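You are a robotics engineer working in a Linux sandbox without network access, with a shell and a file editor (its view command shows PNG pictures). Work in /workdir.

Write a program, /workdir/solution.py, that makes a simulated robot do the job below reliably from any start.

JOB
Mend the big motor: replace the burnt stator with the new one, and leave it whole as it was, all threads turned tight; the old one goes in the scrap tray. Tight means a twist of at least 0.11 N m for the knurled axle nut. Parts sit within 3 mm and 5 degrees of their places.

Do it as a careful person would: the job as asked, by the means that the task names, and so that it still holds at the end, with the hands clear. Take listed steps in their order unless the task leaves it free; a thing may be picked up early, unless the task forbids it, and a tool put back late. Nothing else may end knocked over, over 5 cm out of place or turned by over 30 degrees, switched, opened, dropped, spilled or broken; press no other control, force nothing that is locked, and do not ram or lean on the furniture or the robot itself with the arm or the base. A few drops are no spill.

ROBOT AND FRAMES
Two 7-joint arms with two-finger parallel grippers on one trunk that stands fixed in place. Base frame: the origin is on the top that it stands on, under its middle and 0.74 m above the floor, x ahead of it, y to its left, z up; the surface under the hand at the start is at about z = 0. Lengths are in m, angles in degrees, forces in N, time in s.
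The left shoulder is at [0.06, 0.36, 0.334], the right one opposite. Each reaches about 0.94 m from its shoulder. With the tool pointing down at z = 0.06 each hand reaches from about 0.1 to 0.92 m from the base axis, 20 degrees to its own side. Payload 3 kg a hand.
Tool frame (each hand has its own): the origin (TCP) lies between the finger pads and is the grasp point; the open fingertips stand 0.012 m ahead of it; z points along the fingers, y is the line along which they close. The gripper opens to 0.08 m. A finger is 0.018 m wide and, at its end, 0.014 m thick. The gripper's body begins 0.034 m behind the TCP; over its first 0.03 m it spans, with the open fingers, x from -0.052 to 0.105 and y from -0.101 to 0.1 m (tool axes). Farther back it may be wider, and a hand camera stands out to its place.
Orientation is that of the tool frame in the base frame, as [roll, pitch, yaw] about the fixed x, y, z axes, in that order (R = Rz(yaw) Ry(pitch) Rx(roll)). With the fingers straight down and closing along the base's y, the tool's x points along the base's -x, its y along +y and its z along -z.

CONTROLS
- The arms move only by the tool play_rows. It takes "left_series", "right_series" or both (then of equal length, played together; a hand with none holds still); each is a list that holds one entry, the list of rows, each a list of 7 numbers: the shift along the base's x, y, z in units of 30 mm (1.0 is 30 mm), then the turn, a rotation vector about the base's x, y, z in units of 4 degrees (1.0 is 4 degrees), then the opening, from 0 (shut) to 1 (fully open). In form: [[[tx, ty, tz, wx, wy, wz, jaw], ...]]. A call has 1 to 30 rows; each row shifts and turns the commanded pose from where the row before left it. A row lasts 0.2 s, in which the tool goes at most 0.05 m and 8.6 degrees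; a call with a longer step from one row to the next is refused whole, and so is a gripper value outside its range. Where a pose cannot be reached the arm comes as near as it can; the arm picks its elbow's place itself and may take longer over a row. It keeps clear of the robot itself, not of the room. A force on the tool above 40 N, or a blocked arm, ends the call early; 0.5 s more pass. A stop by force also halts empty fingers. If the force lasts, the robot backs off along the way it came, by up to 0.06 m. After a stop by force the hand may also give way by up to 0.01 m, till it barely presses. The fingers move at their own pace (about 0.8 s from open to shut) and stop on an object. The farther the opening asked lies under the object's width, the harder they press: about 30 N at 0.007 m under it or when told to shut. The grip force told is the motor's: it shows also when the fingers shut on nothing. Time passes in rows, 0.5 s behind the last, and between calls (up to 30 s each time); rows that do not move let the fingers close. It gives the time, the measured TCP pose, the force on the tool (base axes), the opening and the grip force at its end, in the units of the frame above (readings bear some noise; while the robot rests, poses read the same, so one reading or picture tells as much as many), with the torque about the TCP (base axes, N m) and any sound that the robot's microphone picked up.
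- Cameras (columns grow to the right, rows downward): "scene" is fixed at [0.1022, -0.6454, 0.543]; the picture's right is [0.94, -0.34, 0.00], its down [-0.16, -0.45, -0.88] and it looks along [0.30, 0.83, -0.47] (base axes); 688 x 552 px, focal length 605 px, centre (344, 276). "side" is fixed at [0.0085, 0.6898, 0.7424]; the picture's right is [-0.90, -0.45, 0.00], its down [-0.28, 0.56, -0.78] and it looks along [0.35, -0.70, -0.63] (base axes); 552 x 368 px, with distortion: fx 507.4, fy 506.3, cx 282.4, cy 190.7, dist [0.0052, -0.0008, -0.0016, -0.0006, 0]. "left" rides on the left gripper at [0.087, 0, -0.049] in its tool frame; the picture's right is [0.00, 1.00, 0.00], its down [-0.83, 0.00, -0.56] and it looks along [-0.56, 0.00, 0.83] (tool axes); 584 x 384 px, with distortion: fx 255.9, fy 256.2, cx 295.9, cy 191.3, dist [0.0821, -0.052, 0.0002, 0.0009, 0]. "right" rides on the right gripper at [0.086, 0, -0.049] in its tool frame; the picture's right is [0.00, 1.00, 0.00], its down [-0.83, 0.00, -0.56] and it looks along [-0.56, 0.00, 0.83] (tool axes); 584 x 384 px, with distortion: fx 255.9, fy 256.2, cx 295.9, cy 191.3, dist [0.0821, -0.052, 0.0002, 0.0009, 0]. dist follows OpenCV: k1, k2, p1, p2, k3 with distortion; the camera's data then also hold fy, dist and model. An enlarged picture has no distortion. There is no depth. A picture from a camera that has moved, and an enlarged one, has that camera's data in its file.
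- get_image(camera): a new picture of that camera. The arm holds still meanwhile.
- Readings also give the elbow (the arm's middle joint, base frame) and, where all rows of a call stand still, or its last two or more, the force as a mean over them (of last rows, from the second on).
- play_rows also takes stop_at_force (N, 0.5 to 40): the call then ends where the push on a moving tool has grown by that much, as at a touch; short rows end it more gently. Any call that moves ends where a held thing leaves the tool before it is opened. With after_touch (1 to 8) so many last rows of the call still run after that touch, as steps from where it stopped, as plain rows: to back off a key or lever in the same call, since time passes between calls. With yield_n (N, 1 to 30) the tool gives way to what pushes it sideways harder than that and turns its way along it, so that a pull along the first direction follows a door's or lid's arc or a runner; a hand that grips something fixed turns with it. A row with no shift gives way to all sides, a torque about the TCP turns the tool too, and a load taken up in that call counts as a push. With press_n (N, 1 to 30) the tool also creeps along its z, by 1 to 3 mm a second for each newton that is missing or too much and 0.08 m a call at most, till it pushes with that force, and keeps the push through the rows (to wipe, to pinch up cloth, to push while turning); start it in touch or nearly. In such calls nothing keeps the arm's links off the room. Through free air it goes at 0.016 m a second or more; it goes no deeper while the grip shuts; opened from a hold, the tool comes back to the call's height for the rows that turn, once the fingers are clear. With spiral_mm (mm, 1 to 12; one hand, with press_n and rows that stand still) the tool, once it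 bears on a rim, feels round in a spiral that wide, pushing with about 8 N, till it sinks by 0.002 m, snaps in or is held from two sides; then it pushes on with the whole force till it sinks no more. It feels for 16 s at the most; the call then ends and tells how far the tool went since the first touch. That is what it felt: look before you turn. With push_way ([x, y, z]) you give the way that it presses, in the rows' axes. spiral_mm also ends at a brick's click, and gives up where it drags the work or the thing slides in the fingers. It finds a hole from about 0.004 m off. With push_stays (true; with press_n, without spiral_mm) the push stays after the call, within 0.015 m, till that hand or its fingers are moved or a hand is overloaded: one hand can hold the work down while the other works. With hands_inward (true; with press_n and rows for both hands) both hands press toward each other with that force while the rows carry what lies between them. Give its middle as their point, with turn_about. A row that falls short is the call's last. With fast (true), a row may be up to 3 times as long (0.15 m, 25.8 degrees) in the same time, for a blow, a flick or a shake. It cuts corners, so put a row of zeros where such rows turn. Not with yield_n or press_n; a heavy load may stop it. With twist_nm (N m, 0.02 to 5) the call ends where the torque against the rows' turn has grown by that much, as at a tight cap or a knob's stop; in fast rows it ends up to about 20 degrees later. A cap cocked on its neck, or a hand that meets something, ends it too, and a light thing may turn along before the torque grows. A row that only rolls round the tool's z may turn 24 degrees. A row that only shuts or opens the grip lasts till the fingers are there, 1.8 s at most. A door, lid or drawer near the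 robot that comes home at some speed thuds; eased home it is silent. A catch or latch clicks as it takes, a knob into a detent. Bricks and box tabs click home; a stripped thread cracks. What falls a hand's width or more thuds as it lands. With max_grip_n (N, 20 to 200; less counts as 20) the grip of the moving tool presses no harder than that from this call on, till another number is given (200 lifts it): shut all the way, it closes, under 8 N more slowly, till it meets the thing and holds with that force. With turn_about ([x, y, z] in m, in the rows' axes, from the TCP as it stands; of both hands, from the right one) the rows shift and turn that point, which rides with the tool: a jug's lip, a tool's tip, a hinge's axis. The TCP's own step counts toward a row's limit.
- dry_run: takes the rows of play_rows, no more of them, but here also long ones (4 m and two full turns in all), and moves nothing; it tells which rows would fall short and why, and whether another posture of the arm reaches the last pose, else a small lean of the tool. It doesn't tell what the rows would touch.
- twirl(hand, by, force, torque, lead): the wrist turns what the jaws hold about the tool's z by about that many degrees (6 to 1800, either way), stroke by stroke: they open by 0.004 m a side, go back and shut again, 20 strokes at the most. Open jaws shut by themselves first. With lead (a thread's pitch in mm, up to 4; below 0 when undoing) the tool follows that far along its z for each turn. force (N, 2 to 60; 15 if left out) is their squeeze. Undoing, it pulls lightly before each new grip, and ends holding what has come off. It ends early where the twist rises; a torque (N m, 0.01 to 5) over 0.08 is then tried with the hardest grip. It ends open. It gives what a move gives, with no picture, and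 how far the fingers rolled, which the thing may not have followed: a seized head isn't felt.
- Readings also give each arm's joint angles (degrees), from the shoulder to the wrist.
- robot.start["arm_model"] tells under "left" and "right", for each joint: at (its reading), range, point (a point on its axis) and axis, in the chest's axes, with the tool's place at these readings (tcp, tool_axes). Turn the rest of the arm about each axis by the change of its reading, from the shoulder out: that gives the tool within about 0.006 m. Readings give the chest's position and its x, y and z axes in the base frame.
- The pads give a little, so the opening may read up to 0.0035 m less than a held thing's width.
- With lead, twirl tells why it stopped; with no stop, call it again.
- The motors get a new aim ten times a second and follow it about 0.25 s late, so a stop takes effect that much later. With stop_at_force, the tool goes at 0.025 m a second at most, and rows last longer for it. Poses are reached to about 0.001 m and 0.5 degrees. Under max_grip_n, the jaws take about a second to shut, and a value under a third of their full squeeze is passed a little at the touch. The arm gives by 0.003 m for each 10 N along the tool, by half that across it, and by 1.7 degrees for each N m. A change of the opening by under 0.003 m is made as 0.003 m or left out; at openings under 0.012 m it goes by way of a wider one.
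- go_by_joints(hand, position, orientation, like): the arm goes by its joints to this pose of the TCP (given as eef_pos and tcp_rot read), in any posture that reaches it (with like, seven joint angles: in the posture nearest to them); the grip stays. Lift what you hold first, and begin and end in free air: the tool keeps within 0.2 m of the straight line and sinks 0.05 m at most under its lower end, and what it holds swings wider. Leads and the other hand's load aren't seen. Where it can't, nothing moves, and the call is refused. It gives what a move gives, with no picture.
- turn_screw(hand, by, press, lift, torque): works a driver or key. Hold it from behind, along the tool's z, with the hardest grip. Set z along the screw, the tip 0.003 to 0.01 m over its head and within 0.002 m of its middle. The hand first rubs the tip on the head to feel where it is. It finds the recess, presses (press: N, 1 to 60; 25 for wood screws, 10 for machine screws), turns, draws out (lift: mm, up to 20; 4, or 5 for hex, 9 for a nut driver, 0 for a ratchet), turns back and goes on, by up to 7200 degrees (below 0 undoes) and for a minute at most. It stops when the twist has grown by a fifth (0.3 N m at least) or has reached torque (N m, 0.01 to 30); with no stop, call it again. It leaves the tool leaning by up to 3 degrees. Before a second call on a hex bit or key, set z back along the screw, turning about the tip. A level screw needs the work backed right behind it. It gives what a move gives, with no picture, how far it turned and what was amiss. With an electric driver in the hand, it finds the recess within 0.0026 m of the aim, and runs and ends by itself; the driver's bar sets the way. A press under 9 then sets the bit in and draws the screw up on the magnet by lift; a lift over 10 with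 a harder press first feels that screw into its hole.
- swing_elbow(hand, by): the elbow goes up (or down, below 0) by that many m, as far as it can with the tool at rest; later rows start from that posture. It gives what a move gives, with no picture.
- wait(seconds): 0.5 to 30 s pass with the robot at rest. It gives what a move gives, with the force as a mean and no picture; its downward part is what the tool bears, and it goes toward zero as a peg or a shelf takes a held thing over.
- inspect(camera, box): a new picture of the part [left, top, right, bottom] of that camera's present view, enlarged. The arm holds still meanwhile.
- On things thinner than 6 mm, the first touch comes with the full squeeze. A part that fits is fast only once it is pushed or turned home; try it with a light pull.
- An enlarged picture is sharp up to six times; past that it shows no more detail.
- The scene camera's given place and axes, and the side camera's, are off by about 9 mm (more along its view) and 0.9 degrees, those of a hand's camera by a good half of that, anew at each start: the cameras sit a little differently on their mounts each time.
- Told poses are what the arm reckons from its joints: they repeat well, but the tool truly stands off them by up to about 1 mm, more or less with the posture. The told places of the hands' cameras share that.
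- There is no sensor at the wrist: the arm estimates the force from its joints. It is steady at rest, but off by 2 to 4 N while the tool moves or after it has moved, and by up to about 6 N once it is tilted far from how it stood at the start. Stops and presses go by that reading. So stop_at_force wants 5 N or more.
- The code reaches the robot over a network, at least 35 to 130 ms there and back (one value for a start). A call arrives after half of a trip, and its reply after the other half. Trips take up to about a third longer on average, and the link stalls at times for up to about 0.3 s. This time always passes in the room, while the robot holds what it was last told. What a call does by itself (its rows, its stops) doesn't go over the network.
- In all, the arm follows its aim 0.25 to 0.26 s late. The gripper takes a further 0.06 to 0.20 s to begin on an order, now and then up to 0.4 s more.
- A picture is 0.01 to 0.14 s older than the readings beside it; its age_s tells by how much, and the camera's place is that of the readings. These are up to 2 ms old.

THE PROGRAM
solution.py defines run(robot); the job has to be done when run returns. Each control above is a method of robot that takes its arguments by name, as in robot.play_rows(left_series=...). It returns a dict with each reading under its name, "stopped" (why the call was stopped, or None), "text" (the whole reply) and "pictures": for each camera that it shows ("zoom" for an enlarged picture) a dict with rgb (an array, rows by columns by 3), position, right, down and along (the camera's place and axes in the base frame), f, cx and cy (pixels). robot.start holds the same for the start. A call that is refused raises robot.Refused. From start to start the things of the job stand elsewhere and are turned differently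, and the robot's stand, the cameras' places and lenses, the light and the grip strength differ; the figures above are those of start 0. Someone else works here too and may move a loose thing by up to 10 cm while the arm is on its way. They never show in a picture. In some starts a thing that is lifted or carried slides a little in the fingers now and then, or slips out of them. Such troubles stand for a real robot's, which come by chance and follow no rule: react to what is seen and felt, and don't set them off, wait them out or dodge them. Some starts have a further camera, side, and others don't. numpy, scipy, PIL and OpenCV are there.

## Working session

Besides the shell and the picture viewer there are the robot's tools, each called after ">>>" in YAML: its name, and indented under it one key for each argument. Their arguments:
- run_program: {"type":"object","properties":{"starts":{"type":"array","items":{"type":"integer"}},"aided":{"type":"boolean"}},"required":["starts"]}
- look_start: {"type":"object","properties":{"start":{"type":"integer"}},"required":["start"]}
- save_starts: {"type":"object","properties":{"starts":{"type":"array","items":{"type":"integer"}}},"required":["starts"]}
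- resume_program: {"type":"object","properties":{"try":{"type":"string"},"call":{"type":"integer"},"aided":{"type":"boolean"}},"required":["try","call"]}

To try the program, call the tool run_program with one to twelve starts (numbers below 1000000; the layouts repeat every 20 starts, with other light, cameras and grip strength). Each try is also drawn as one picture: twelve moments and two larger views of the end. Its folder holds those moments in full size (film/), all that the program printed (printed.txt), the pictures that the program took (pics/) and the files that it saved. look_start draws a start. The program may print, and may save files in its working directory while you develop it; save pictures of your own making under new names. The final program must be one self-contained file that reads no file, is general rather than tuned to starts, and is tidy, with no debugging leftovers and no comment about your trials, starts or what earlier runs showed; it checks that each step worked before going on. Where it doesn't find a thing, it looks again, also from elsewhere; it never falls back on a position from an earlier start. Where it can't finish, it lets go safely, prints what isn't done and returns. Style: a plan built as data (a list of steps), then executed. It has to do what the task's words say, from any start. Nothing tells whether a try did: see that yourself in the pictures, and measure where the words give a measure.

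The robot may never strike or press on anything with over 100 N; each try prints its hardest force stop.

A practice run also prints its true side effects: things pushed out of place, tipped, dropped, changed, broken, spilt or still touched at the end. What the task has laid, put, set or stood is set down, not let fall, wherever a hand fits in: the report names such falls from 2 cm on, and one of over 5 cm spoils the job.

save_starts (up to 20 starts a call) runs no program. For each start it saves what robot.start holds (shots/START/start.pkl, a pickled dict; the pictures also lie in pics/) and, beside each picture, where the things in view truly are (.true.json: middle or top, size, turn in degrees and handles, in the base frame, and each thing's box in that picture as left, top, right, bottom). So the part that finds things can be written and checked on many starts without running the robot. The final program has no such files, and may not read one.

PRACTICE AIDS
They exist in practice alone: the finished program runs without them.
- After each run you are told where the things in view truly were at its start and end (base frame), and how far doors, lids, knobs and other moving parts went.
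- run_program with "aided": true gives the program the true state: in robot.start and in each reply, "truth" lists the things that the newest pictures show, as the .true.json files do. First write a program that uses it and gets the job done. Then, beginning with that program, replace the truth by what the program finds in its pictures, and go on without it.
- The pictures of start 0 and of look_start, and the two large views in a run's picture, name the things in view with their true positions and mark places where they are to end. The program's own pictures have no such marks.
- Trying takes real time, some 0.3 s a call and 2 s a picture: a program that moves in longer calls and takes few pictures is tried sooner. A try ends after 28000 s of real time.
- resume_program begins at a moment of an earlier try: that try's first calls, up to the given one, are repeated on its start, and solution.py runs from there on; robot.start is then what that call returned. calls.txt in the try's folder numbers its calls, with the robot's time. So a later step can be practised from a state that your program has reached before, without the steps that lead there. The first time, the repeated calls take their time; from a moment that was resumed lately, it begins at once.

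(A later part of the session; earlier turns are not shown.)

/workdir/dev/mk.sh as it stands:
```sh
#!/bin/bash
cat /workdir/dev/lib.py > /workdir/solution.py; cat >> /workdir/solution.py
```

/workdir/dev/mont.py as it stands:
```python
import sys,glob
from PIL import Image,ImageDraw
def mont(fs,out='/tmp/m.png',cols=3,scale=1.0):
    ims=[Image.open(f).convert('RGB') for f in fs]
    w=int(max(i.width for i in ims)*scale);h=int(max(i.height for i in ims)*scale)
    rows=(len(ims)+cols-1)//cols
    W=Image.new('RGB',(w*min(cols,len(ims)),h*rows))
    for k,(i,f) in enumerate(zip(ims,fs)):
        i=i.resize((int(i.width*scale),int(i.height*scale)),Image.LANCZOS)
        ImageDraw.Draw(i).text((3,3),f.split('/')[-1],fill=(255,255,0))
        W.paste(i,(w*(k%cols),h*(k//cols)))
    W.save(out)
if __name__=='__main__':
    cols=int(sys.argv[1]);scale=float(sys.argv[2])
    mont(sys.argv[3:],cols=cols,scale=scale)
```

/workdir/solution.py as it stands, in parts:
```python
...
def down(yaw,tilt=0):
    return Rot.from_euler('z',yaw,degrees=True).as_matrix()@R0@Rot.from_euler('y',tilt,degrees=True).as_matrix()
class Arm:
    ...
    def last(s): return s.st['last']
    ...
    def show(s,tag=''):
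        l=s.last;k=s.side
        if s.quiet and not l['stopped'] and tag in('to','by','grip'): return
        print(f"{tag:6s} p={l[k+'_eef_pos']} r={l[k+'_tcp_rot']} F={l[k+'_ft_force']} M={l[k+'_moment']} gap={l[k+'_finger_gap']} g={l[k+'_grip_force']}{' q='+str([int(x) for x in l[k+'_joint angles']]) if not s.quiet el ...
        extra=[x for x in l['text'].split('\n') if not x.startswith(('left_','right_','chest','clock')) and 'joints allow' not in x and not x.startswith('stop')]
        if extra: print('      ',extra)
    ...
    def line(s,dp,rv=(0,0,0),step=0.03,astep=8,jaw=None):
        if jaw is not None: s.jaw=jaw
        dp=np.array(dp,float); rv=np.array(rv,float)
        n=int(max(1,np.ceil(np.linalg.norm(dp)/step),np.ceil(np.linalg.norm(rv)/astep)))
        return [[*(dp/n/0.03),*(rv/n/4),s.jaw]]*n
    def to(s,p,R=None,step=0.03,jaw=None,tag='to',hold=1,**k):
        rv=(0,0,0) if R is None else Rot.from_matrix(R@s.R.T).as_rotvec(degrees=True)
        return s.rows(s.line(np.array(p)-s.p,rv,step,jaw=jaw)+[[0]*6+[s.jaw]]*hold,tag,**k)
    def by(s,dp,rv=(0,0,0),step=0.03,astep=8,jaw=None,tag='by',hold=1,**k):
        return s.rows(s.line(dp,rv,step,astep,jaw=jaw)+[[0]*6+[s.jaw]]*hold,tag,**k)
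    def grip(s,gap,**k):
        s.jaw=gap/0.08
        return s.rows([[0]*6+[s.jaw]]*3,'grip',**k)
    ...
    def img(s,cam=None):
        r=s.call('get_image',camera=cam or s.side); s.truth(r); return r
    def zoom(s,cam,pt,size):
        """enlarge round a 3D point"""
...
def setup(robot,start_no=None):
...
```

>>> resume_program:
  try: "011_start7"
  call: 257
  aided: true

```text
start 7: the program ran to its end; ended at 757 s after 33 calls; force stops 0; side effects: none; picture: runs/013_start7/film.png
truly, at the start (base frame, m): new stator middle [0.246, 0.199, 0.007], turned -68.0 degrees; motor bell middle [0.291, 0.078, 0.07], turned -90.0 degrees; large black propeller middle [0.291, 0.077, 0.108], turned -90.0 degrees; lift scrap top [0.291, -0.17, 0.004], turned 78.0 degrees; motor leaflet middle [0.561, 0.057, 0.133], turned -110.0 degrees; scrap tray middle [0.291, -0.17, 0.014], turned 78.0 degrees
truly, at the end (base frame, m): new stator middle [0.291, 0.078, 0.056], turned -68.0 degrees; brass collar middle [0.291, 0.078, 0.067], turned -91.0 degrees; motor bell middle [0.291, 0.078, 0.07], turned -94.0 degrees; red spacer middle [0.291, 0.077, 0.092], turned 46.0 degrees; knurled axle nut middle [0.291, 0.078, 0.105], turned -150.0 degrees; large black propeller middle [0.371, 0.301, 0.024], turned -89.0 degrees; burnt stator middle [0.291, -0.169, 0.011], turned -89.0 degrees; lift scrap top [0.291, -0.17, 0.004], turned 78.0 degrees; motor leaflet middle [0.563, 0.056, 0.133], turned -110.0 degrees; scrap tray middle [0.291, -0.17, 0.014], turned 78.0 degrees
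 0.077, 0.149] [0.016, 0.016, 0.014] 45.0 0 [0.142, 0.156]
   T knurled axle nut [0.4, 0.121, 0.006] [0.022, 0.022, 0.012] 76.0 0 [0.0, 0.012]
   T large black propeller [0.371, 0.301, 0.024] [0.254, 0.038, 0.047] -89.0 0 [0.0, 0.047]
   T burnt stator [0.291, -0.169, 0.011] [0.041, 0.041, 0.014] -89.0 0 [0.004, 0.018]
touch  p=[0.2932, 0.0773, 0.1265] r=[179.9, 0.1, -89.8] F=[1.1, 0.6, 1.4] M=[-0.06, 0.13, 0.1] gap=0.015 g=35.6 stop=stopped in row 4 (righ
spiral p=[0.2911, 0.0774, 0.1029] r=[-179.9, 0.2, -89.8] F=[0.9, 0.0, 2.8] M=[-0.12, 0.11, 0.15] gap=0.015 g=35.8 stop=stopped in row 2 (righ
       ['the right tool went since the first touch: [-0.0023, -0.0002, -0.0234]']
   T red spacer [0.291, 0.077, 0.092] [0.016, 0.016, 0.014] 46.0 0 [0.085, 0.099]
at     p=[0.4003, 0.1211, 0.0139] r=[180.0, 0.2, 135.0] F=[0.2, 1.1, 0.1] M=[-0.17, 0.01, 0.16] gap=0.04 g=0.1 stop=
over   p=[0.291, 0.0774, 0.16] r=[-179.9, -0.3, -90.2] F=[1.3, 0.1, -0.9] M=[-0.01, 0.12, 0.08] gap=0.0208 g=36.3 stop=
   T knurled axle nut [0.291, 0.077, 0.152] [0.022, 0.022, 0.012] -149.0 0 [0.146, 0.158]
touch  p=[0.2907, 0.0777, 0.1204] r=[179.9, -0.3, -90.0] F=[-2.8, 1.0, 0.1] M=[-0.09, 0.32, 0.07] gap=0.0208 g=36.1 stop=stopped in row 4 (righ
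   T knurled axle nut [0.291, 0.078, 0.112] [0.022, 0.022, 0.012] -148.0 0 [0.106, 0.118]
spiral p=[0.2906, 0.0777, 0.1204] r=[180.0, -0.3, -90.1] F=[2.6, 0.4, 1.8] M=[-0.13, 0.3, 0.06] gap=0.0208 g=36.0 stop=stopped in row 2 (righ
       ['the right tool went since the first touch: [0.0, 0.0, 0.0]']
   T knurled axle nut [0.291, 0.077, 0.112] [0.022, 0.022, 0.012] -149.0 0 [0.106, 0.118]
twirl  p=[0.2912, 0.0768, 0.1157] r=[-179.5, -0.9, 140.0] F=[-0.6, -0.6, 0.1] M=[0.05, -0.17, 0.04] gap=0.033 g=0.0 stop=
       ['fingers rolled: 1030.0', 'strokes: 7']
None 662.3
   T knurled axle nut [0.291, 0.078, 0.109] [0.022, 0.022, 0.012] -98.0 0 [0.103, 0.115]
twirl  p=[0.2908, 0.0771, 0.1117] r=[179.8, -1.4, 140.3] F=[0.6, 2.0, -0.8] M=[-0.37, 0.11, 0.02] gap=0.033 g=0.0 stop=
       ['fingers rolled: 900.0', 'strokes: 6']
None 722.6
   T knurled axle nut [0.291, 0.077, 0.106] [0.022, 0.022, 0.012] 82.0 0 [0.1, 0.112]
twirl  p=[0.2909, 0.0772, 0.1109] r=[-179.8, 1.1, -32.3] F=[1.0, 0.0, 0.3] M=[-0.1, 0.09, 0.03] gap=0.0336 g=0.0 stop=the twist at the wrist
       ['fingers rolled: 209.0', 'strokes: 4']
the twist at the wrist rose to the torque asked for 756.8
   T knurled axle nut [0.291, 0.078, 0.105] [0.022, 0.022, 0.012] -150.0 0 [0.099, 0.111]
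```

```bash
cd /workdir; tail -3 runs/013_start7/calls.txt; dev/mk.sh <<'E'
def run(robot):
    L,R=setup(robot,7); R.quiet=True
    M=np.array([0.291,0.0775,0])
    R.jaw=0.4
    R.to(M+[0,0,0.111],down(150),tag='at')
    R.grip(0,max_grip_n=200); R.show('g')
    for k in range(25):
        r=R.by([0,0,0],[0,0,-2 if k<12 else -5],hold=2)
        print(k,r['right_tcp_rot'][2],r['right_moment'],r['right_ft_force'],[x for x in r['text'].split('\n') if 'heard' in x], r['right_joint angles'][6])
        if k%6==5: R.zoom('scene',M+[0,0,0.11],0.05)
    R.grip(0.035); R.show('open')
    R.zoom('scene',M+[0,0,0.11],0.05)
E
```

```text
288 722.7 s inspect
289 756.8 s twirl
290 757.0 s inspect
```

>>> resume_program:
  try: "013_start7"
  call: 290
  aided: true

```text
start 7: the program ran to its end; ended at 643 s after 33 calls; force stops 4, the hardest at 47 N; side effects: lift bell is still touched; picture: runs/014_start7/film.png
truly, at the start (base frame, m): new stator middle [0.246, 0.199, 0.007], turned -68.0 degrees; motor bell middle [0.291, 0.078, 0.07], turned -90.0 degrees; large black propeller middle [0.291, 0.077, 0.108], turned -90.0 degrees; lift scrap top [0.291, -0.17, 0.004], turned 78.0 degrees; motor leaflet middle [0.561, 0.057, 0.133], turned -110.0 degrees; scrap tray middle [0.291, -0.17, 0.014], turned 78.0 degrees
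truly, at the end (base frame, m): motor bell middle [0.291, 0.078, 0.07], turned -87.0 degrees; red spacer middle [0.432, 0.158, 0.008], turned 109.0 degrees; knurled axle nut middle [0.4, 0.121, 0.006], turned 76.0 degrees; large black propeller middle [0.371, 0.301, 0.024], turned -89.0 degrees; burnt stator middle [0.291, -0.169, 0.011], turned -89.0 degrees; lift scrap top [0.291, -0.17, 0.004], turned 78.0 degrees; motor leaflet middle [0.574, 0.044, 0.133], turned -110.0 degrees; scrap tray middle [0.291, -0.17, 0.014], turned 78.0 degrees
at     p=[0.3481, 0.0728, 0.032] r=[-179.4, -2.6, -139.0] F=[1.9, 1.0, 0.0] M=[-0.18, 0.03, -0.07] gap=0.032 g=0.0 stop=stopped in row 4 (righ
g      p=[0.3484, 0.0732, 0.032] r=[-179.9, -2.1, -138.9] F=[1.2, 0.9, -1.0] M=[-0.28, 0.04, 0.04] gap=0.0 g=27.9 stop=
0 -140.8 [-0.33, 0.09, 0.03] [1.1, 1.3, 0.5] [] -18.2
1 -142.7 [-0.18, 0.11, 0.01] [0.7, 0.8, 0.0] [] -16.5
2 -144.6 [-0.14, 0.09, 0.03] [1.0, 0.6, -0.2] [] -14.8
3 -146.7 [-0.08, 0.1, 0.09] [1.1, 0.8, 0.0] [] -12.9
4 -148.6 [-0.09, 0.05, 0.11] [1.2, 0.5, 0.1] [] -11.2
5 -150.6 [-0.04, 0.13, 0.08] [1.3, 0.7, 0.4] [] -9.4
   T motor bell [0.291, 0.077, 0.07] [0.05, 0.05, 0.04] -86.0 0 [0.05, 0.09]
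   T red spacer [0.432, 0.158, 0.008] [0.016, 0.016, 0.014] 109.0 90 [-0.003, 0.019]
   T knurled axle nut [0.4, 0.121, 0.006] [0.022, 0.022, 0.012] 76.0 0 [0.0, 0.012]
   T large black propeller [0.371, 0.301, 0.024] [0.254, 0.038, 0.047] -89.0 0 [0.0, 0.047]
   T burnt stator [0.291, -0.169, 0.011] [0.041, 0.041, 0.014] -89.0 0 [0.004, 0.018]
6 -152.5 [-0.21, 0.18, 0.08] [1.7, 1.3, 0.3] [] -7.7
7 -154.8 [-0.25, 0.09, 0.06] [0.9, 1.1, 0.5] [] -5.6
8 -156.8 [-0.13, 0.07, 0.03] [0.7, 0.5, 0.4] [] -3.8
9 -158.6 [-0.09, 0.0, 0.05] [1.0, 0.7, 0.6] [] -2.7
10 -160.6 [-0.16, 0.09, 0.06] [1.4, 1.1, -0.4] [] -0.9
11 -162.4 [-0.21, 0.1, 0.06] [1.8, 1.2, -0.2] [] 0.7
12 -167.6 [-0.19, 0.04, 0.06] [2.0, 1.3, -0.3] [] 5.4
13 -172.7 [-0.1, 0.12, 0.0] [1.3, 0.4, 0.0] [] 10.1
14 -177.5 [-0.01, 0.0, -0.03] [0.6, -0.2, 0.4] [] 14.4
15 177.1 [0.06, -0.03, -0.05] [0.0, -1.0, 0.4] [] 18.8
16 172.6 [-0.19, 0.13, -0.01] [1.2, 0.2, -0.5] [] 23.0
17 167.4 [0.05, 0.0, -0.04] [0.2, -1.1, -0.9] [] 27.7
18 162.4 [-0.11, 0.06, 0.06] [0.8, 0.6, 0.6] [] 32.3
19 157.4 [-0.14, 0.1, 0.03] [0.9, 0.7, -0.2] [] 36.8
20 152.4 [-0.05, 0.19, 0.1] [1.6, 0.2, -0.5] [] 41.5
21 147.2 [-0.04, 0.16, -0.06] [1.7, -0.5, -0.6] [] 46.4
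22 142.3 [-0.09, 0.24, -0.12] [3.1, 0.4, 0.0] [] 50.9
23 137.3 [-0.05, 0.06, -0.04] [1.3, 0.1, 0.4] [] 55.6
24 132.4 [0.01, 0.2, 0.16] [2.8, -1.8, -1.0] [] 59.9
open   p=[0.3481, 0.0728, 0.0316] r=[-179.6, -2.1, 132.4] F=[1.4, 0.6, 0.1] M=[-0.13, 0.18, 0.06] gap=0.0349 g=0.0 stop=
   T motor bell [0.291, 0.078, 0.07] [0.05, 0.05, 0.04] -87.0 0 [0.05, 0.09]
```

```bash
cd /workdir; diff <(head -290 runs/013_start7/calls.txt) <(head -290 runs/014_start7/calls.txt) | head -20; sed -n '250,292p' runs/014_start7/calls.txt | tr '\n' ';'; echo; sed -n '250,292p' runs/013_start7/calls.txt | tr '\n' ';'
```

```text
264,282c264,282
< 264 563.1 s play_rows
< 265 563.2 s get_image
< 266 564.2 s play_rows
< 267 565.6 s play_rows
< 268 572.4 s play_rows
< 269 574.0 s play_rows
< 270 575.3 s play_rows
< 271 575.5 s get_image
< 272 576.5 s play_rows
< 273 580.7 s play_rows
< 274 582.5 s play_rows
< 275 584.2 s play_rows
< 276 585.8 s play_rows
< 277 587.7 s play_rows
< 278 591.9 s play_rows
< 279 592.0 s get_image
< 280 593.3 s play_rows
< 281 594.8 s play_rows
< 282 594.9 s inspect
250 533.2 s play_rows;251 536.3 s play_rows;252 538.2 s play_rows;253 539.2 s play_rows;254 543.7 s play_rows;255 545.1 s play_rows;256 546.5 s play_rows;257 546.7 s get_image;258 547.7 s play_rows;259 552.0 s play_rows;260 553.8 s play_rows;261 555.4 s play_rows;262 557.0 s play_rows;263 558.9 s play_rows;264 561.1 s play_rows;265 561.2 s get_image;266 562.2 s play_rows;267 564.9 s play_rows;268 571.0 s play_rows;269 572.7 s play_rows;270 573.9 s play_rows;271 574.1 s get_image;272 575.1 s play_rows;273 579.3 s play_rows;274 580.2 s play_rows;275 581.5 s play_rows;276 583.1 s play_rows;277 584.0 s play_rows;278 588.2 s play_rows;279 588.3 s get_image;280 589.6 s play_rows;281 591.4 s play_rows;282 591.5 s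 inspect;283 599.9 s play_rows;284 600.0 s inspect;285 602.1 s twirl;286 602.3 s inspect;287 604.4 s twirl;288 604.5 s inspect;289 606.7 s twirl;290 606.8 s inspect;291 608.1 s play_rows;292 609.7 s play_rows;
250 533.2 s play_rows;251 536.3 s play_rows;252 538.2 s play_rows;253 539.2 s play_rows;254 543.7 s play_rows;255 545.1 s play_rows;256 546.5 s play_rows;257 546.7 s get_image;258 547.7 s play_rows;259 552.0 s play_rows;260 553.8 s play_rows;261 555.4 s play_rows;262 557.0 s play_rows;263 558.9 s play_rows;264 563.1 s play_rows;265 563.2 s get_image;266 564.2 s play_rows;267 565.6 s play_rows;268 572.4 s play_rows;269 574.0 s play_rows;270 575.3 s play_rows;271 575.5 s get_image;272 576.5 s play_rows;273 580.7 s play_rows;274 582.5 s play_rows;275 584.2 s play_rows;276 585.8 s play_rows;277 587.7 s play_rows;278 591.9 s play_rows;279 592.0 s get_image;280 593.3 s play_rows;281 594.8 s play_rows;282 594.9 s inspect;283 599.9 s play_rows;284 600.0 s inspect;285 662.3 s twirl;286 662.4 s inspect;287 722.6 s twirl;288 722.7 s inspect;289 756.8 s twirl;290 757.0 s inspect;
```

View /workdir/runs/014_start7/film.png

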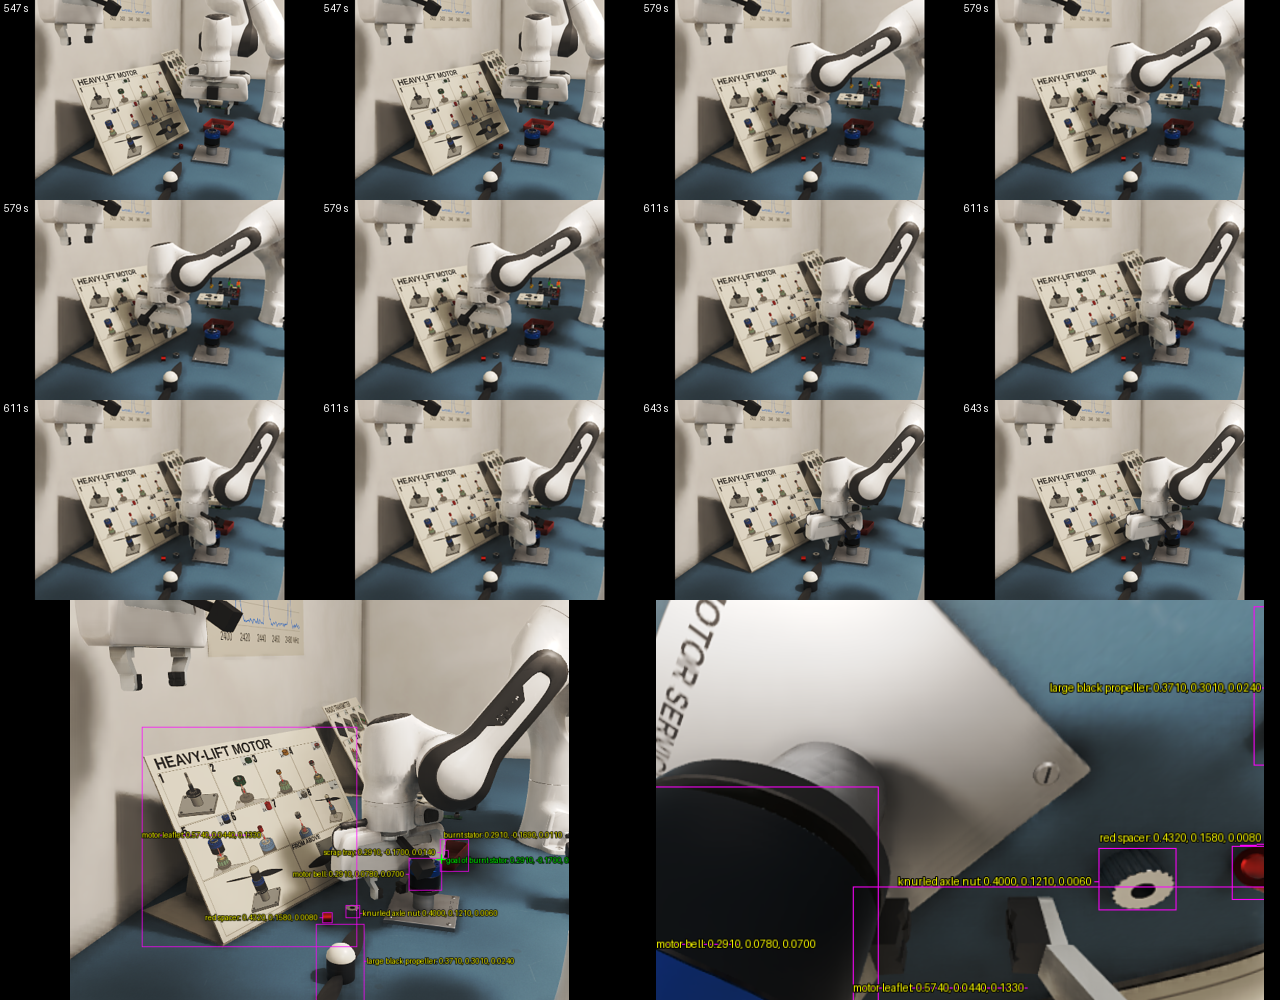

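```bash
cd /workdir; dev/mk.sh <<'E'
def run(robot):
    L,R=setup(robot,7); R.quiet=True
    M=np.array([0.291,0.0775,0])
    R.jaw=0.4
    R.grip(0,max_grip_n=200); R.show('g')
    y0=R.last['right_tcp_rot'][2]
    for k,a in enumerate([3]*6+[-3]*16+[-5]*12):
        r=R.by([0,0,0],[0,0,a],hold=2)
        t=[x for x in R.r.inspect(camera='scene',box=[470,310,510,360])['truth'] if 'nut' in x['name']] if k%3==2 else []
        print(k,round(r['right_tcp_rot'][2]-y0,1),r['right_moment'][2],r['right_ft_force'],[x for x in r['text'].split('\n') if 'heard' in x],[x['yaw'] for x in t])
    R.grip(0.035); R.show('open')
    R.zoom('scene',M+[0,0,0.11],0.05)
E
```

```text
(no output)
```

>>> resume_program:
  try: "004_start7"
  call: 33
  aided: true

```text
start 7: the program ran to its end; ended at 83 s after 48 calls; force stops 0; side effects: none; picture: runs/015_start7/film.png
truly, at the start (base frame, m): new stator middle [0.246, 0.199, 0.007], turned -68.0 degrees; motor bell middle [0.291, 0.078, 0.07], turned -90.0 degrees; large black propeller middle [0.291, 0.077, 0.108], turned -90.0 degrees; lift scrap top [0.291, -0.17, 0.004], turned 78.0 degrees; motor leaflet middle [0.561, 0.057, 0.133], turned -110.0 degrees; scrap tray middle [0.291, -0.17, 0.014], turned 78.0 degrees
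truly, at the end (base frame, m): new stator middle [0.246, 0.199, 0.007], turned -68.0 degrees; motor bell middle [0.291, 0.077, 0.07], turned -90.0 degrees; red spacer middle [0.291, 0.077, 0.092], turned -90.0 degrees; knurled axle nut middle [0.291, 0.078, 0.105], turned -90.0 degrees; large black propeller middle [0.371, 0.301, 0.024], turned -89.0 degrees; lift scrap top [0.291, -0.17, 0.004], turned 78.0 degrees; motor leaflet middle [0.561, 0.057, 0.133], turned -110.0 degrees; scrap tray middle [0.291, -0.17, 0.014], turned 78.0 degrees
g      p=[0.2908, 0.078, 0.1115] r=[179.9, 0.0, -90.0] F=[0.9, 1.0, 0.9] M=[-0.03, 0.28, -0.02] gap=0.0211 g=35.8 stop=
0 2.6 -0.15 [1.1, 0.8, 0.5] [] []
1 5.4 -0.08 [1.1, 0.4, -0.3] [] []
2 8.5 -0.07 [0.8, 0.2, 0.1] [] [-81.0]
3 11.6 -0.09 [0.9, 0.6, 0.5] [] []
4 14.7 -0.01 [0.6, 1.1, 0.6] [] []
5 17.6 0.02 [0.7, 0.3, 0.6] [] [-72.0]
6 15.0 0.22 [0.4, 0.0, 0.1] [] []
7 12.1 0.18 [0.0, 0.5, 0.4] [] []
8 9.2 0.17 [1.4, -0.7, 1.0] [] [-81.0]
9 6.1 0.27 [2.2, -0.9, 1.5] [] []
10 3.2 0.27 [3.0, -0.8, 1.0] [] []
11 0.2 0.27 [3.5, -0.6, 1.1] [] [-90.0]
12 -2.7 0.2 [2.0, -1.4, 1.7] [] []
13 -5.9 0.13 [0.7, -0.5, 0.6] [] []
14 -8.9 0.16 [0.5, 0.0, 0.8] [] [-90.0]
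15 -11.7 0.2 [-0.2, 0.6, 0.6] [] []
16 -14.7 0.18 [0.4, -0.6, 1.3] [] []
17 -17.8 0.21 [2.0, -0.5, 1.0] [] [-90.0]
18 -20.9 0.23 [1.8, 0.7, 0.8] [] []
19 -23.7 0.18 [1.4, 0.1, 1.5] [] []
20 -26.8 0.11 [0.2, 0.4, 0.0] [] [-90.0]
21 -29.7 0.22 [1.6, -0.9, 0.5] [] []
22 -34.4 0.22 [2.7, -2.3, 0.4] [] []
23 -39.6 0.38 [1.1, -2.6, 1.6] [] [-90.0]
24 -44.8 0.33 [1.9, -1.4, 1.3] [] []
25 -49.8 0.29 [2.5, -0.2, 2.7] [] []
26 -55.0 0.13 [3.9, 0.2, 0.1] [] [-90.0]
27 -59.6 0.16 [1.9, 0.1, 0.9] [] []
28 -64.9 0.14 [2.3, -0.1, 0.7] [] []
29 -69.9 0.05 [3.8, -3.0, 1.3] [] [-90.0]
30 -75.0 0.1 [3.2, -3.0, 0.1] [] []
31 -79.7 0.21 [3.9, -2.6, -0.5] [] []
32 -84.7 0.4 [2.7, -4.2, 0.3] [] [-90.0]
33 -89.7 0.19 [1.7, -3.8, 0.6] [] []
open   p=[0.2907, 0.0781, 0.1113] r=[-179.8, -0.2, 179.8] F=[1.1, -1.3, -0.5] M=[0.09, -0.01, 0.01] gap=0.0352 g=0.0 stop=
   T new stator [0.246, 0.199, 0.007] [0.041, 0.041, 0.014] -68.0 0 [0.0, 0.014]
   T motor bell [0.291, 0.077, 0.07] [0.05, 0.05, 0.04] -90.0 0 [0.05, 0.09]
   T red spacer [0.291, 0.077, 0.092] [0.016, 0.016, 0.014] -90.0 0 [0.085, 0.099]
   T knurled axle nut [0.291, 0.078, 0.105] [0.022, 0.022, 0.012] -90.0 0 [0.099, 0.111]
   T large black propeller [0.371, 0.301, 0.024] [0.254, 0.038, 0.047] -89.0 0 [0.0, 0.047]
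```

```bash
cd /workdir; dev/mk.sh <<'E'
def run(robot):
    L,R=setup(robot); R.quiet=False
    L.to([0.25,0.70,0.45])
    c=R.st['cam']['scene']
    p=np.array([0.33,0.10,0.30])
    R.to(p,down(-8),jaw=0.5)
    R.zoom('scene',p+[0,0,0.04],0.2)
    R.zoom('scene',p+[0,0,0.14],0.4)
    R.to(p,down(82),jaw=0.5)
    R.zoom('scene',p+[0,0,0.04],0.2)
    R.zoom('scene',p+[0,0,0.14],0.4)
    R.to([0.25,-0.05,0.33],down(90,30),jaw=1); R.img()
    R.to([0.25,0.2,0.33],down(90,30),jaw=1); R.img()
    R.to([0.3,-0.05,0.3],down(90,0),jaw=1); 
    R.to([0.25,0.0,0.25],down(180,0),jaw=1); R.img()
    R.to([0.1,0.0,0.25],down(90,0),jaw=1,stop_at_force=10); R.img()
    for dp,rv in (([-0.1,0,0],[0,0,0]),([0,0,-0.23],[0,0,0])):
        r=robot.dry_run(right_series=[R.line(dp,rv)]); print(r['text'], {k:v for k,v in r.items() if k not in('text','truth')})
E
```

```text
(no output)
```

>>> run_program:
  starts: [7]

```text
start 7: the program ran to its end; ended at 29 s after 18 calls; force stops 0; side effects: none; picture: runs/016_start7/film.png
truly, at the start (base frame, m): new stator middle [0.246, 0.199, 0.007], turned -68.0 degrees; motor bell middle [0.291, 0.078, 0.07], turned -90.0 degrees; large black propeller middle [0.291, 0.077, 0.108], turned -90.0 degrees; lift scrap top [0.291, -0.17, 0.004], turned 78.0 degrees; motor leaflet middle [0.561, 0.057, 0.133], turned -110.0 degrees; scrap tray middle [0.291, -0.17, 0.014], turned 78.0 degrees
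truly, at the end (base frame, m): new stator middle [0.246, 0.199, 0.007], turned -68.0 degrees; motor bell middle [0.291, 0.078, 0.07], turned -90.0 degrees; large black propeller middle [0.291, 0.077, 0.108], turned -90.0 degrees; lift scrap top [0.291, -0.17, 0.004], turned 78.0 degrees; scrap tray middle [0.291, -0.17, 0.014], turned 78.0 degrees
to     p=[0.2494, 0.7002, 0.449] r=[-180.0, 0.0, 180.0] F=[0.1, -1.2, -1.8] M=[0.09, 0.03, -0.02] gap=0.08 g=0.1 q=[-19, -37, -31, 131, -18, 82, -43] stop=
to     p=[0.3304, 0.0999, 0.3] r=[180.0, 0.1, 172.2] F=[1.8, -1.1, 1.4] M=[-0.01, 0.09, 0.08] gap=0.04 g=0.2 q=[33, 0, 25, 124, 0, 56, 67] stop=
to     p=[0.3307, 0.0997, 0.3003] r=[-179.9, -0.3, -98.2] F=[2.2, -0.9, 0.4] M=[0.08, 0.24, 0.03] gap=0.04 g=0.1 q=[33, 0, 25, 123, 0, 56, -22] stop=
to     p=[0.2501, -0.0491, 0.3298] r=[-179.9, -29.7, -90.1] F=[2.9, 2.4, 0.2] M=[-0.27, 0.18, 0.07] gap=0.08 g=0.0 q=[35, -16, 27, 133, -6, 87, -27] stop=
to     p=[0.2507, 0.2, 0.3294] r=[179.7, -30.4, -90.0] F=[4.3, -0.8, 0.1] M=[0.07, 0.17, 0.1] gap=0.08 g=0.0 q=[50, 32, 33, 76, -20, 106, -6] stop=
to     p=[0.2997, -0.0505, 0.3005] r=[-179.7, 0.5, -90.0] F=[0.1, 1.2, -0.1] M=[-0.16, 0.12, 0.15] gap=0.08 g=0.1 q=[32, -27, 19, 149, 10, 56, -46] stop=
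to     p=[0.2504, -0.0001, 0.2499] r=[179.8, -0.3, 0.0] F=[1.5, -1.1, 0.2] M=[0.07, 0.18, 0.04] gap=0.08 g=0.0 q=[50, -18, 12, 150, 4, 46, -121] stop=
to     p=[0.1006, -0.0, 0.2503] r=[-179.9, 0.0, -90.0] F=[1.6, -0.8, -0.9] M=[0.06, 0.12, 0.16] gap=0.08 g=0.0 q=[48, -32, 37, 157, 24, 51, -24] stop=
right hand would fall short: row 2, 3, 4 (row 2: the arm would meet the robot's body; short by 0.025 m and 0.0 degrees; no clear posture reaches the last pose from here) {'stopped': None, 'right hand would fall short': "row 2, 3, 4 (row 2: the arm would meet the robot's body; short by 0.025 m and 0.0 degrees; no clear posture reaches the last pose from here)", 'pictures': {}}
right hand would fall short: row 4, 5, 6, 7, 8 (row 4: the arm would meet the robot's body; short by 0.008 m and 0.0 degrees; no clear posture reaches the last pose from here) {'stopped': None, 'right hand would fall short': "row 4, 5, 6, 7, 8 (row 4: the arm would meet the robot's body; short by 0.008 m and 0.0 degrees; no clear posture reaches the last pose from here)", 'pictures': {}}
```

```bash
cd /workdir; cat > /tmp/g.py <<'E'
import json,glob,cv2,numpy as np
from scipy.spatial.transform import Rotation as Rot
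fs=sorted(glob.glob('runs/016_start7/pics/*zoom.png'))
R0=np.diag([-1.,1,-1])
out=[]
for k,f in enumerate(fs):
    im=cv2.imread(f); c=json.load(open(f[:-3]+'json'))
    p=np.array([0.3305,0.0998,0.3]); R=Rot.from_euler('z',-8 if k<2 else 82,degrees=True).as_matrix()@R0
    def pr(t):
        d=p+R@np.array(t)-c['position']; z=d@c['along']; return (int(c['cx']+c['f']*(d@c['right'])/z),int(c['cy']+c['f']*(d@c['down'])/z))
    st=0.02 if k%2==0 else 0.04
    for a in np.arange(-0.12,0.121,st):
        for z in np.arange(0,-0.33,-st):
            t=[a,0,z] if k<2 else [0,a,z]
            cv2.drawMarker(im,pr(t),(0,0,255) if abs(a)+abs(z)>1e-6 else (0,255,0),cv2.MARKER_CROSS,7,1)
    cv2.imwrite(f'/tmp/z{k}.png',im)
E
python3 /tmp/g.py; python3 dev/mont.py 2 1 /tmp/z[0-3].png; cp /tmp/m.png /tmp/m0.png; python3 dev/mont.py 2 1.4 $(ls runs/016_start7/pics/*right.png | tail -4)
```

```text
(no output)
```

View /tmp/m0.png

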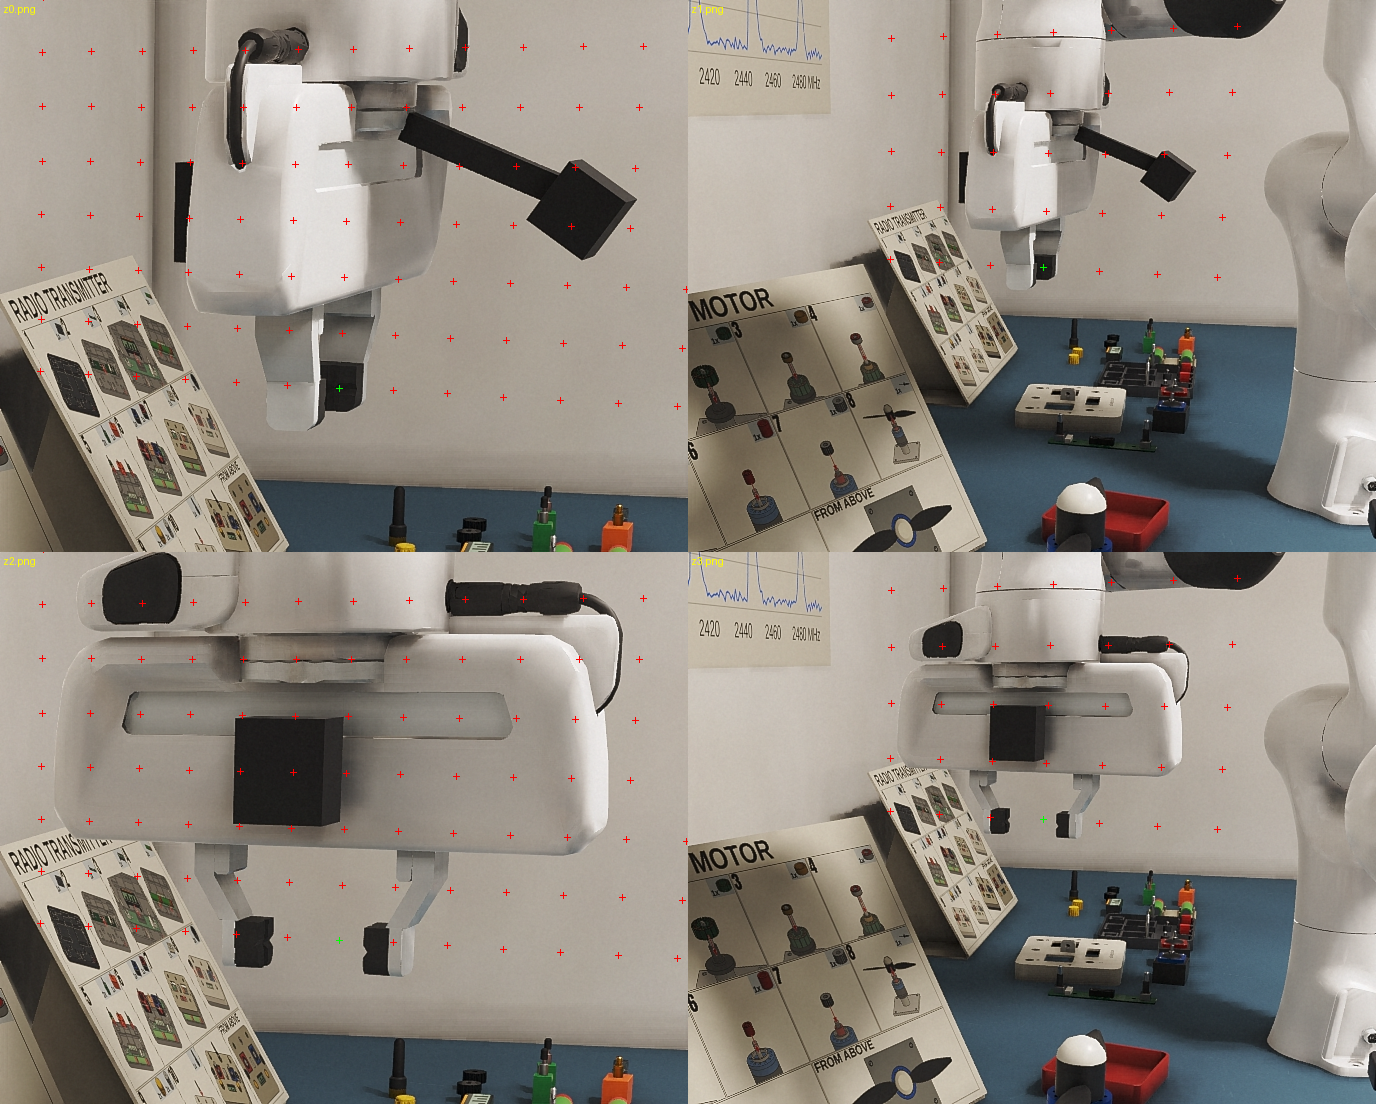

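View /tmp/m.png

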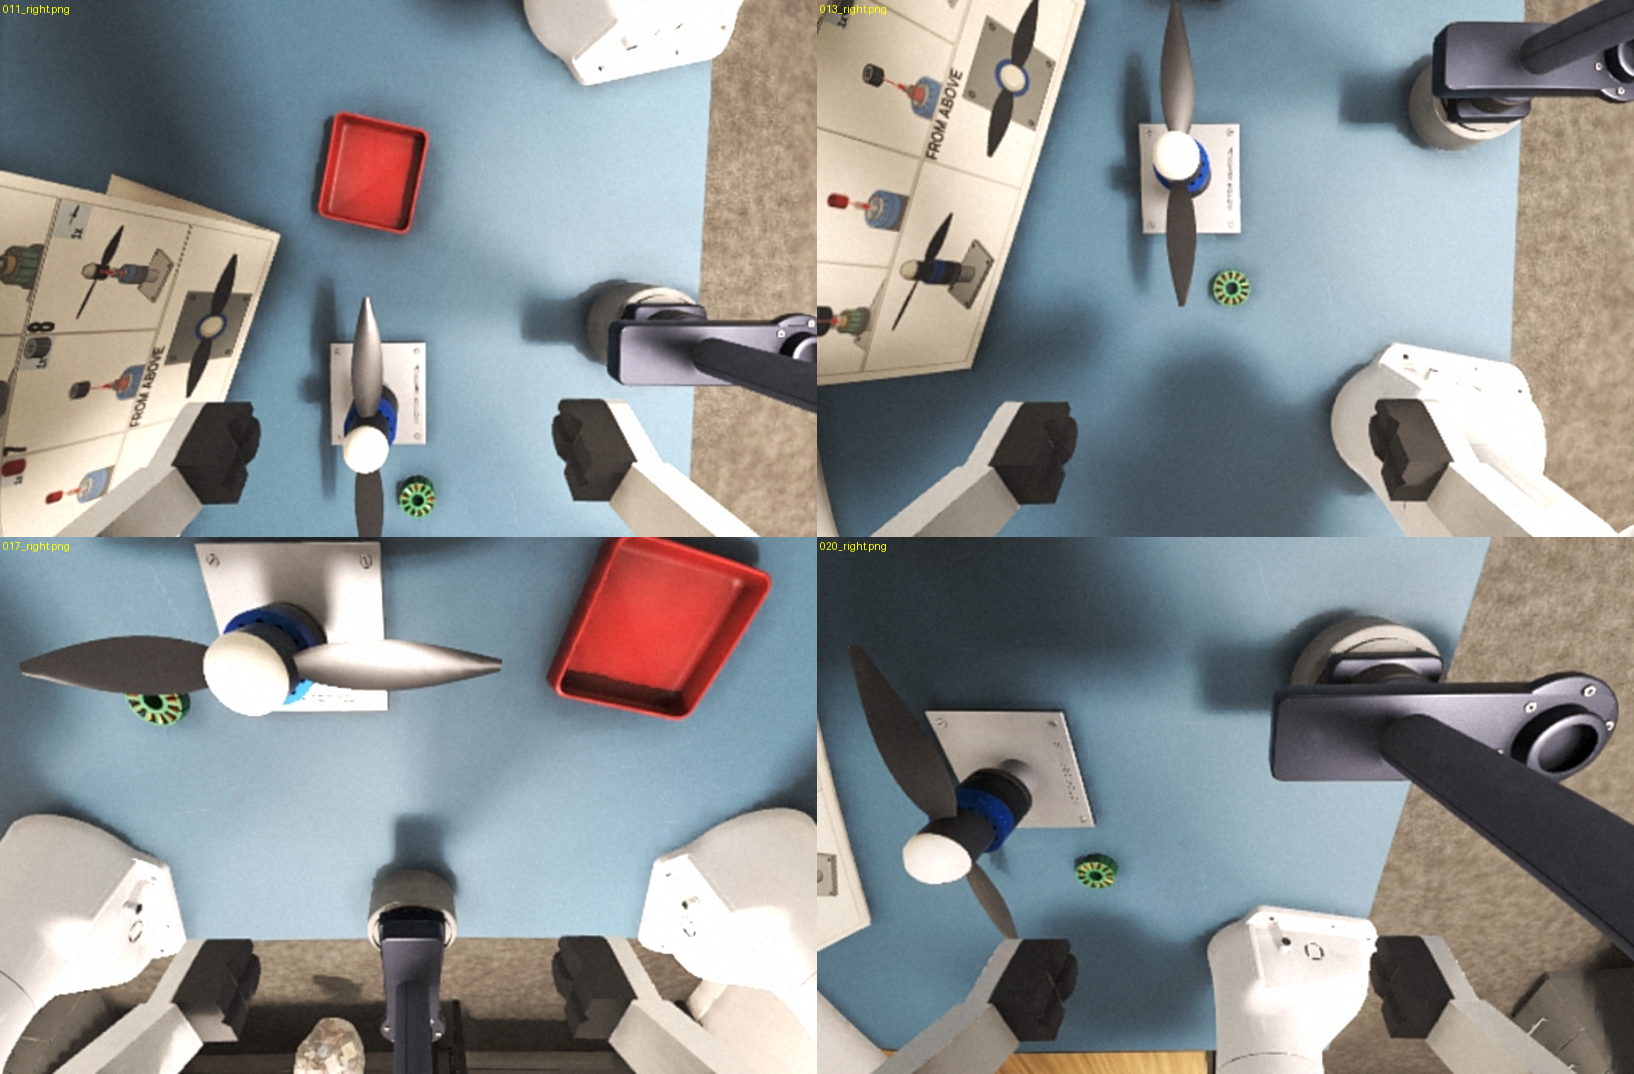

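```bash
cd /workdir; cat > /tmp/g.py <<'E'
import json,glob,cv2,numpy as np,sys
def load(f):
    c=json.load(open(f[:-3]+'json')); 
    for k in('position','right','down','along'): c[k]=np.array(c[k])
    return cv2.imread(f),c
def hit(c,u,v,z):
    x=(u-c['cx'])/c['f'];y=(v-c['cy'])/c.get('fy',c['f'])
    if 'dist' in c:
        x,y=cv2.undistortPoints(np.array([[[x,y]]]),np.eye(3),np.array(c['dist']))[0,0]
    d=c['along']+x*c['right']+y*c['down']; return c['position']+d*(z-c['position'][2])/d[2]
np.set_printoptions(precision=4,suppress=True)
im,c=load('runs/016_start7/pics/013_right.png')
for u,v in((1139-817,124),(1240-817,124),(1241-817,233),(1142-817,233)): print('plate',hit(c,u/1.4,v/1.4,0.008))
print('leaflet corner',hit(c,(972-817)/1.4,368/1.4,0),hit(c,(1085-817)/1.4,0,0))
for z in(0.1,0.12,0.13): print('bracket',z,hit(c,(1437-817)/1.4,24/1.4,z),hit(c,(1445-817)/1.4,90/1.4,z))
print('leftbase',hit(c,(1331-817)/1.4,420/1.4,0),hit(c,(1394-817)/1.4,343/1.4,0),hit(c,(1520-817)/1.4,358/1.4,0), 'post',hit(c,(1410-817)/1.4,100/1.4,0.0))
im,c=load('runs/016_start7/pics/011_right.png')
print('leaflet corner',hit(c,279/1.4,234/1.4,0))
for z in(0.1,0.12,0.13): print('bracket',z,hit(c,612/1.4,322/1.4,z),hit(c,616/1.4,384/1.4,z))
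print('rightbase',hit(c,585/1.4,85/1.4,0),hit(c,730/1.4,55/1.4,0),hit(c,524/1.4,5/1.4,0))
# leaflet top corners by triangulation from scene pictures
def ray(c,u,v):
    d=c['along']+(u-c['cx'])/c['f']*c['right']+(v-c['cy'])/c['f']*c['down']; return d
im,c=load('runs/002_start7/pics/001_zoom.png')
print('top',hit(c,85,87,0.265),hit(c,528,13,0.265),'foot',hit(c,680,356,0.003))
E
python3 /tmp/g.py; ls runs/008_start7/pics/*.png | tr '\n' ' '
```

```text
plate [0.3493 0.0194 0.008 ]
plate [0.2389 0.0193 0.008 ]
plate [0.2379 0.1378 0.008 ]
plate [0.3494 0.1375 0.008 ]
leaflet corner [0.5472 0.2915 0.    ] [ 0.4052 -0.1108  0.    ]
bracket 0.1 [ 0.0802 -0.0282  0.1   ] [0.0714 0.024  0.1   ]
bracket 0.12 [ 0.091  -0.0169  0.12  ] [0.0827 0.032  0.12  ]
bracket 0.13 [ 0.0964 -0.0112  0.13  ] [0.0884 0.036  0.13  ]
leftbase [0.1326 0.3571 0.    ] [0.0609 0.2657 0.    ] [-0.081   0.2824  0.    ] post [ 0.052  -0.0062  0.    ]
leaflet corner [ 0.4053 -0.1065  0.    ]
bracket 0.1 [ 0.0781 -0.028   0.1   ] [0.0731 0.0271 0.1   ]
bracket 0.12 [ 0.089  -0.0325  0.12  ] [0.0843 0.0191 0.12  ]
bracket 0.13 [ 0.0944 -0.0348  0.13  ] [0.0899 0.015  0.13  ]
rightbase [ 0.065  -0.2665  0.    ] [-0.0891 -0.2968  0.    ] [ 0.1335 -0.3484  0.    ]
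top [0.6827 0.2423 0.265 ] [ 0.5422 -0.1536  0.265 ] foot [ 0.4048 -0.116   0.003 ]
runs/008_start7/pics/058_zoom.png runs/008_start7/pics/065_zoom.png runs/008_start7/pics/068_zoom.png runs/008_start7/pics/069_zoom.png runs/008_start7/pics/077_zoom.png runs/008_start7/pics/084_zoom.png runs/008_start7/pics/087_zoom.png runs/008_start7/pics/088_zoom.png runs/008_start7/pics/096_zoom.png runs/008_start7/pics/102_zoom.png runs/008_start7/pics/105_zoom.png runs/008_start7/pics/106_zoom.png runs/008_start7/pics/114_zoom.png runs/008_start7/pics/121_zoom.png runs/008_start7/pics/124_zoom.png runs/008_start7/pics/125_zoom.png runs/008_start7/pics/128_zoom.png runs/008_start7/pics/129_zoom.png 
```

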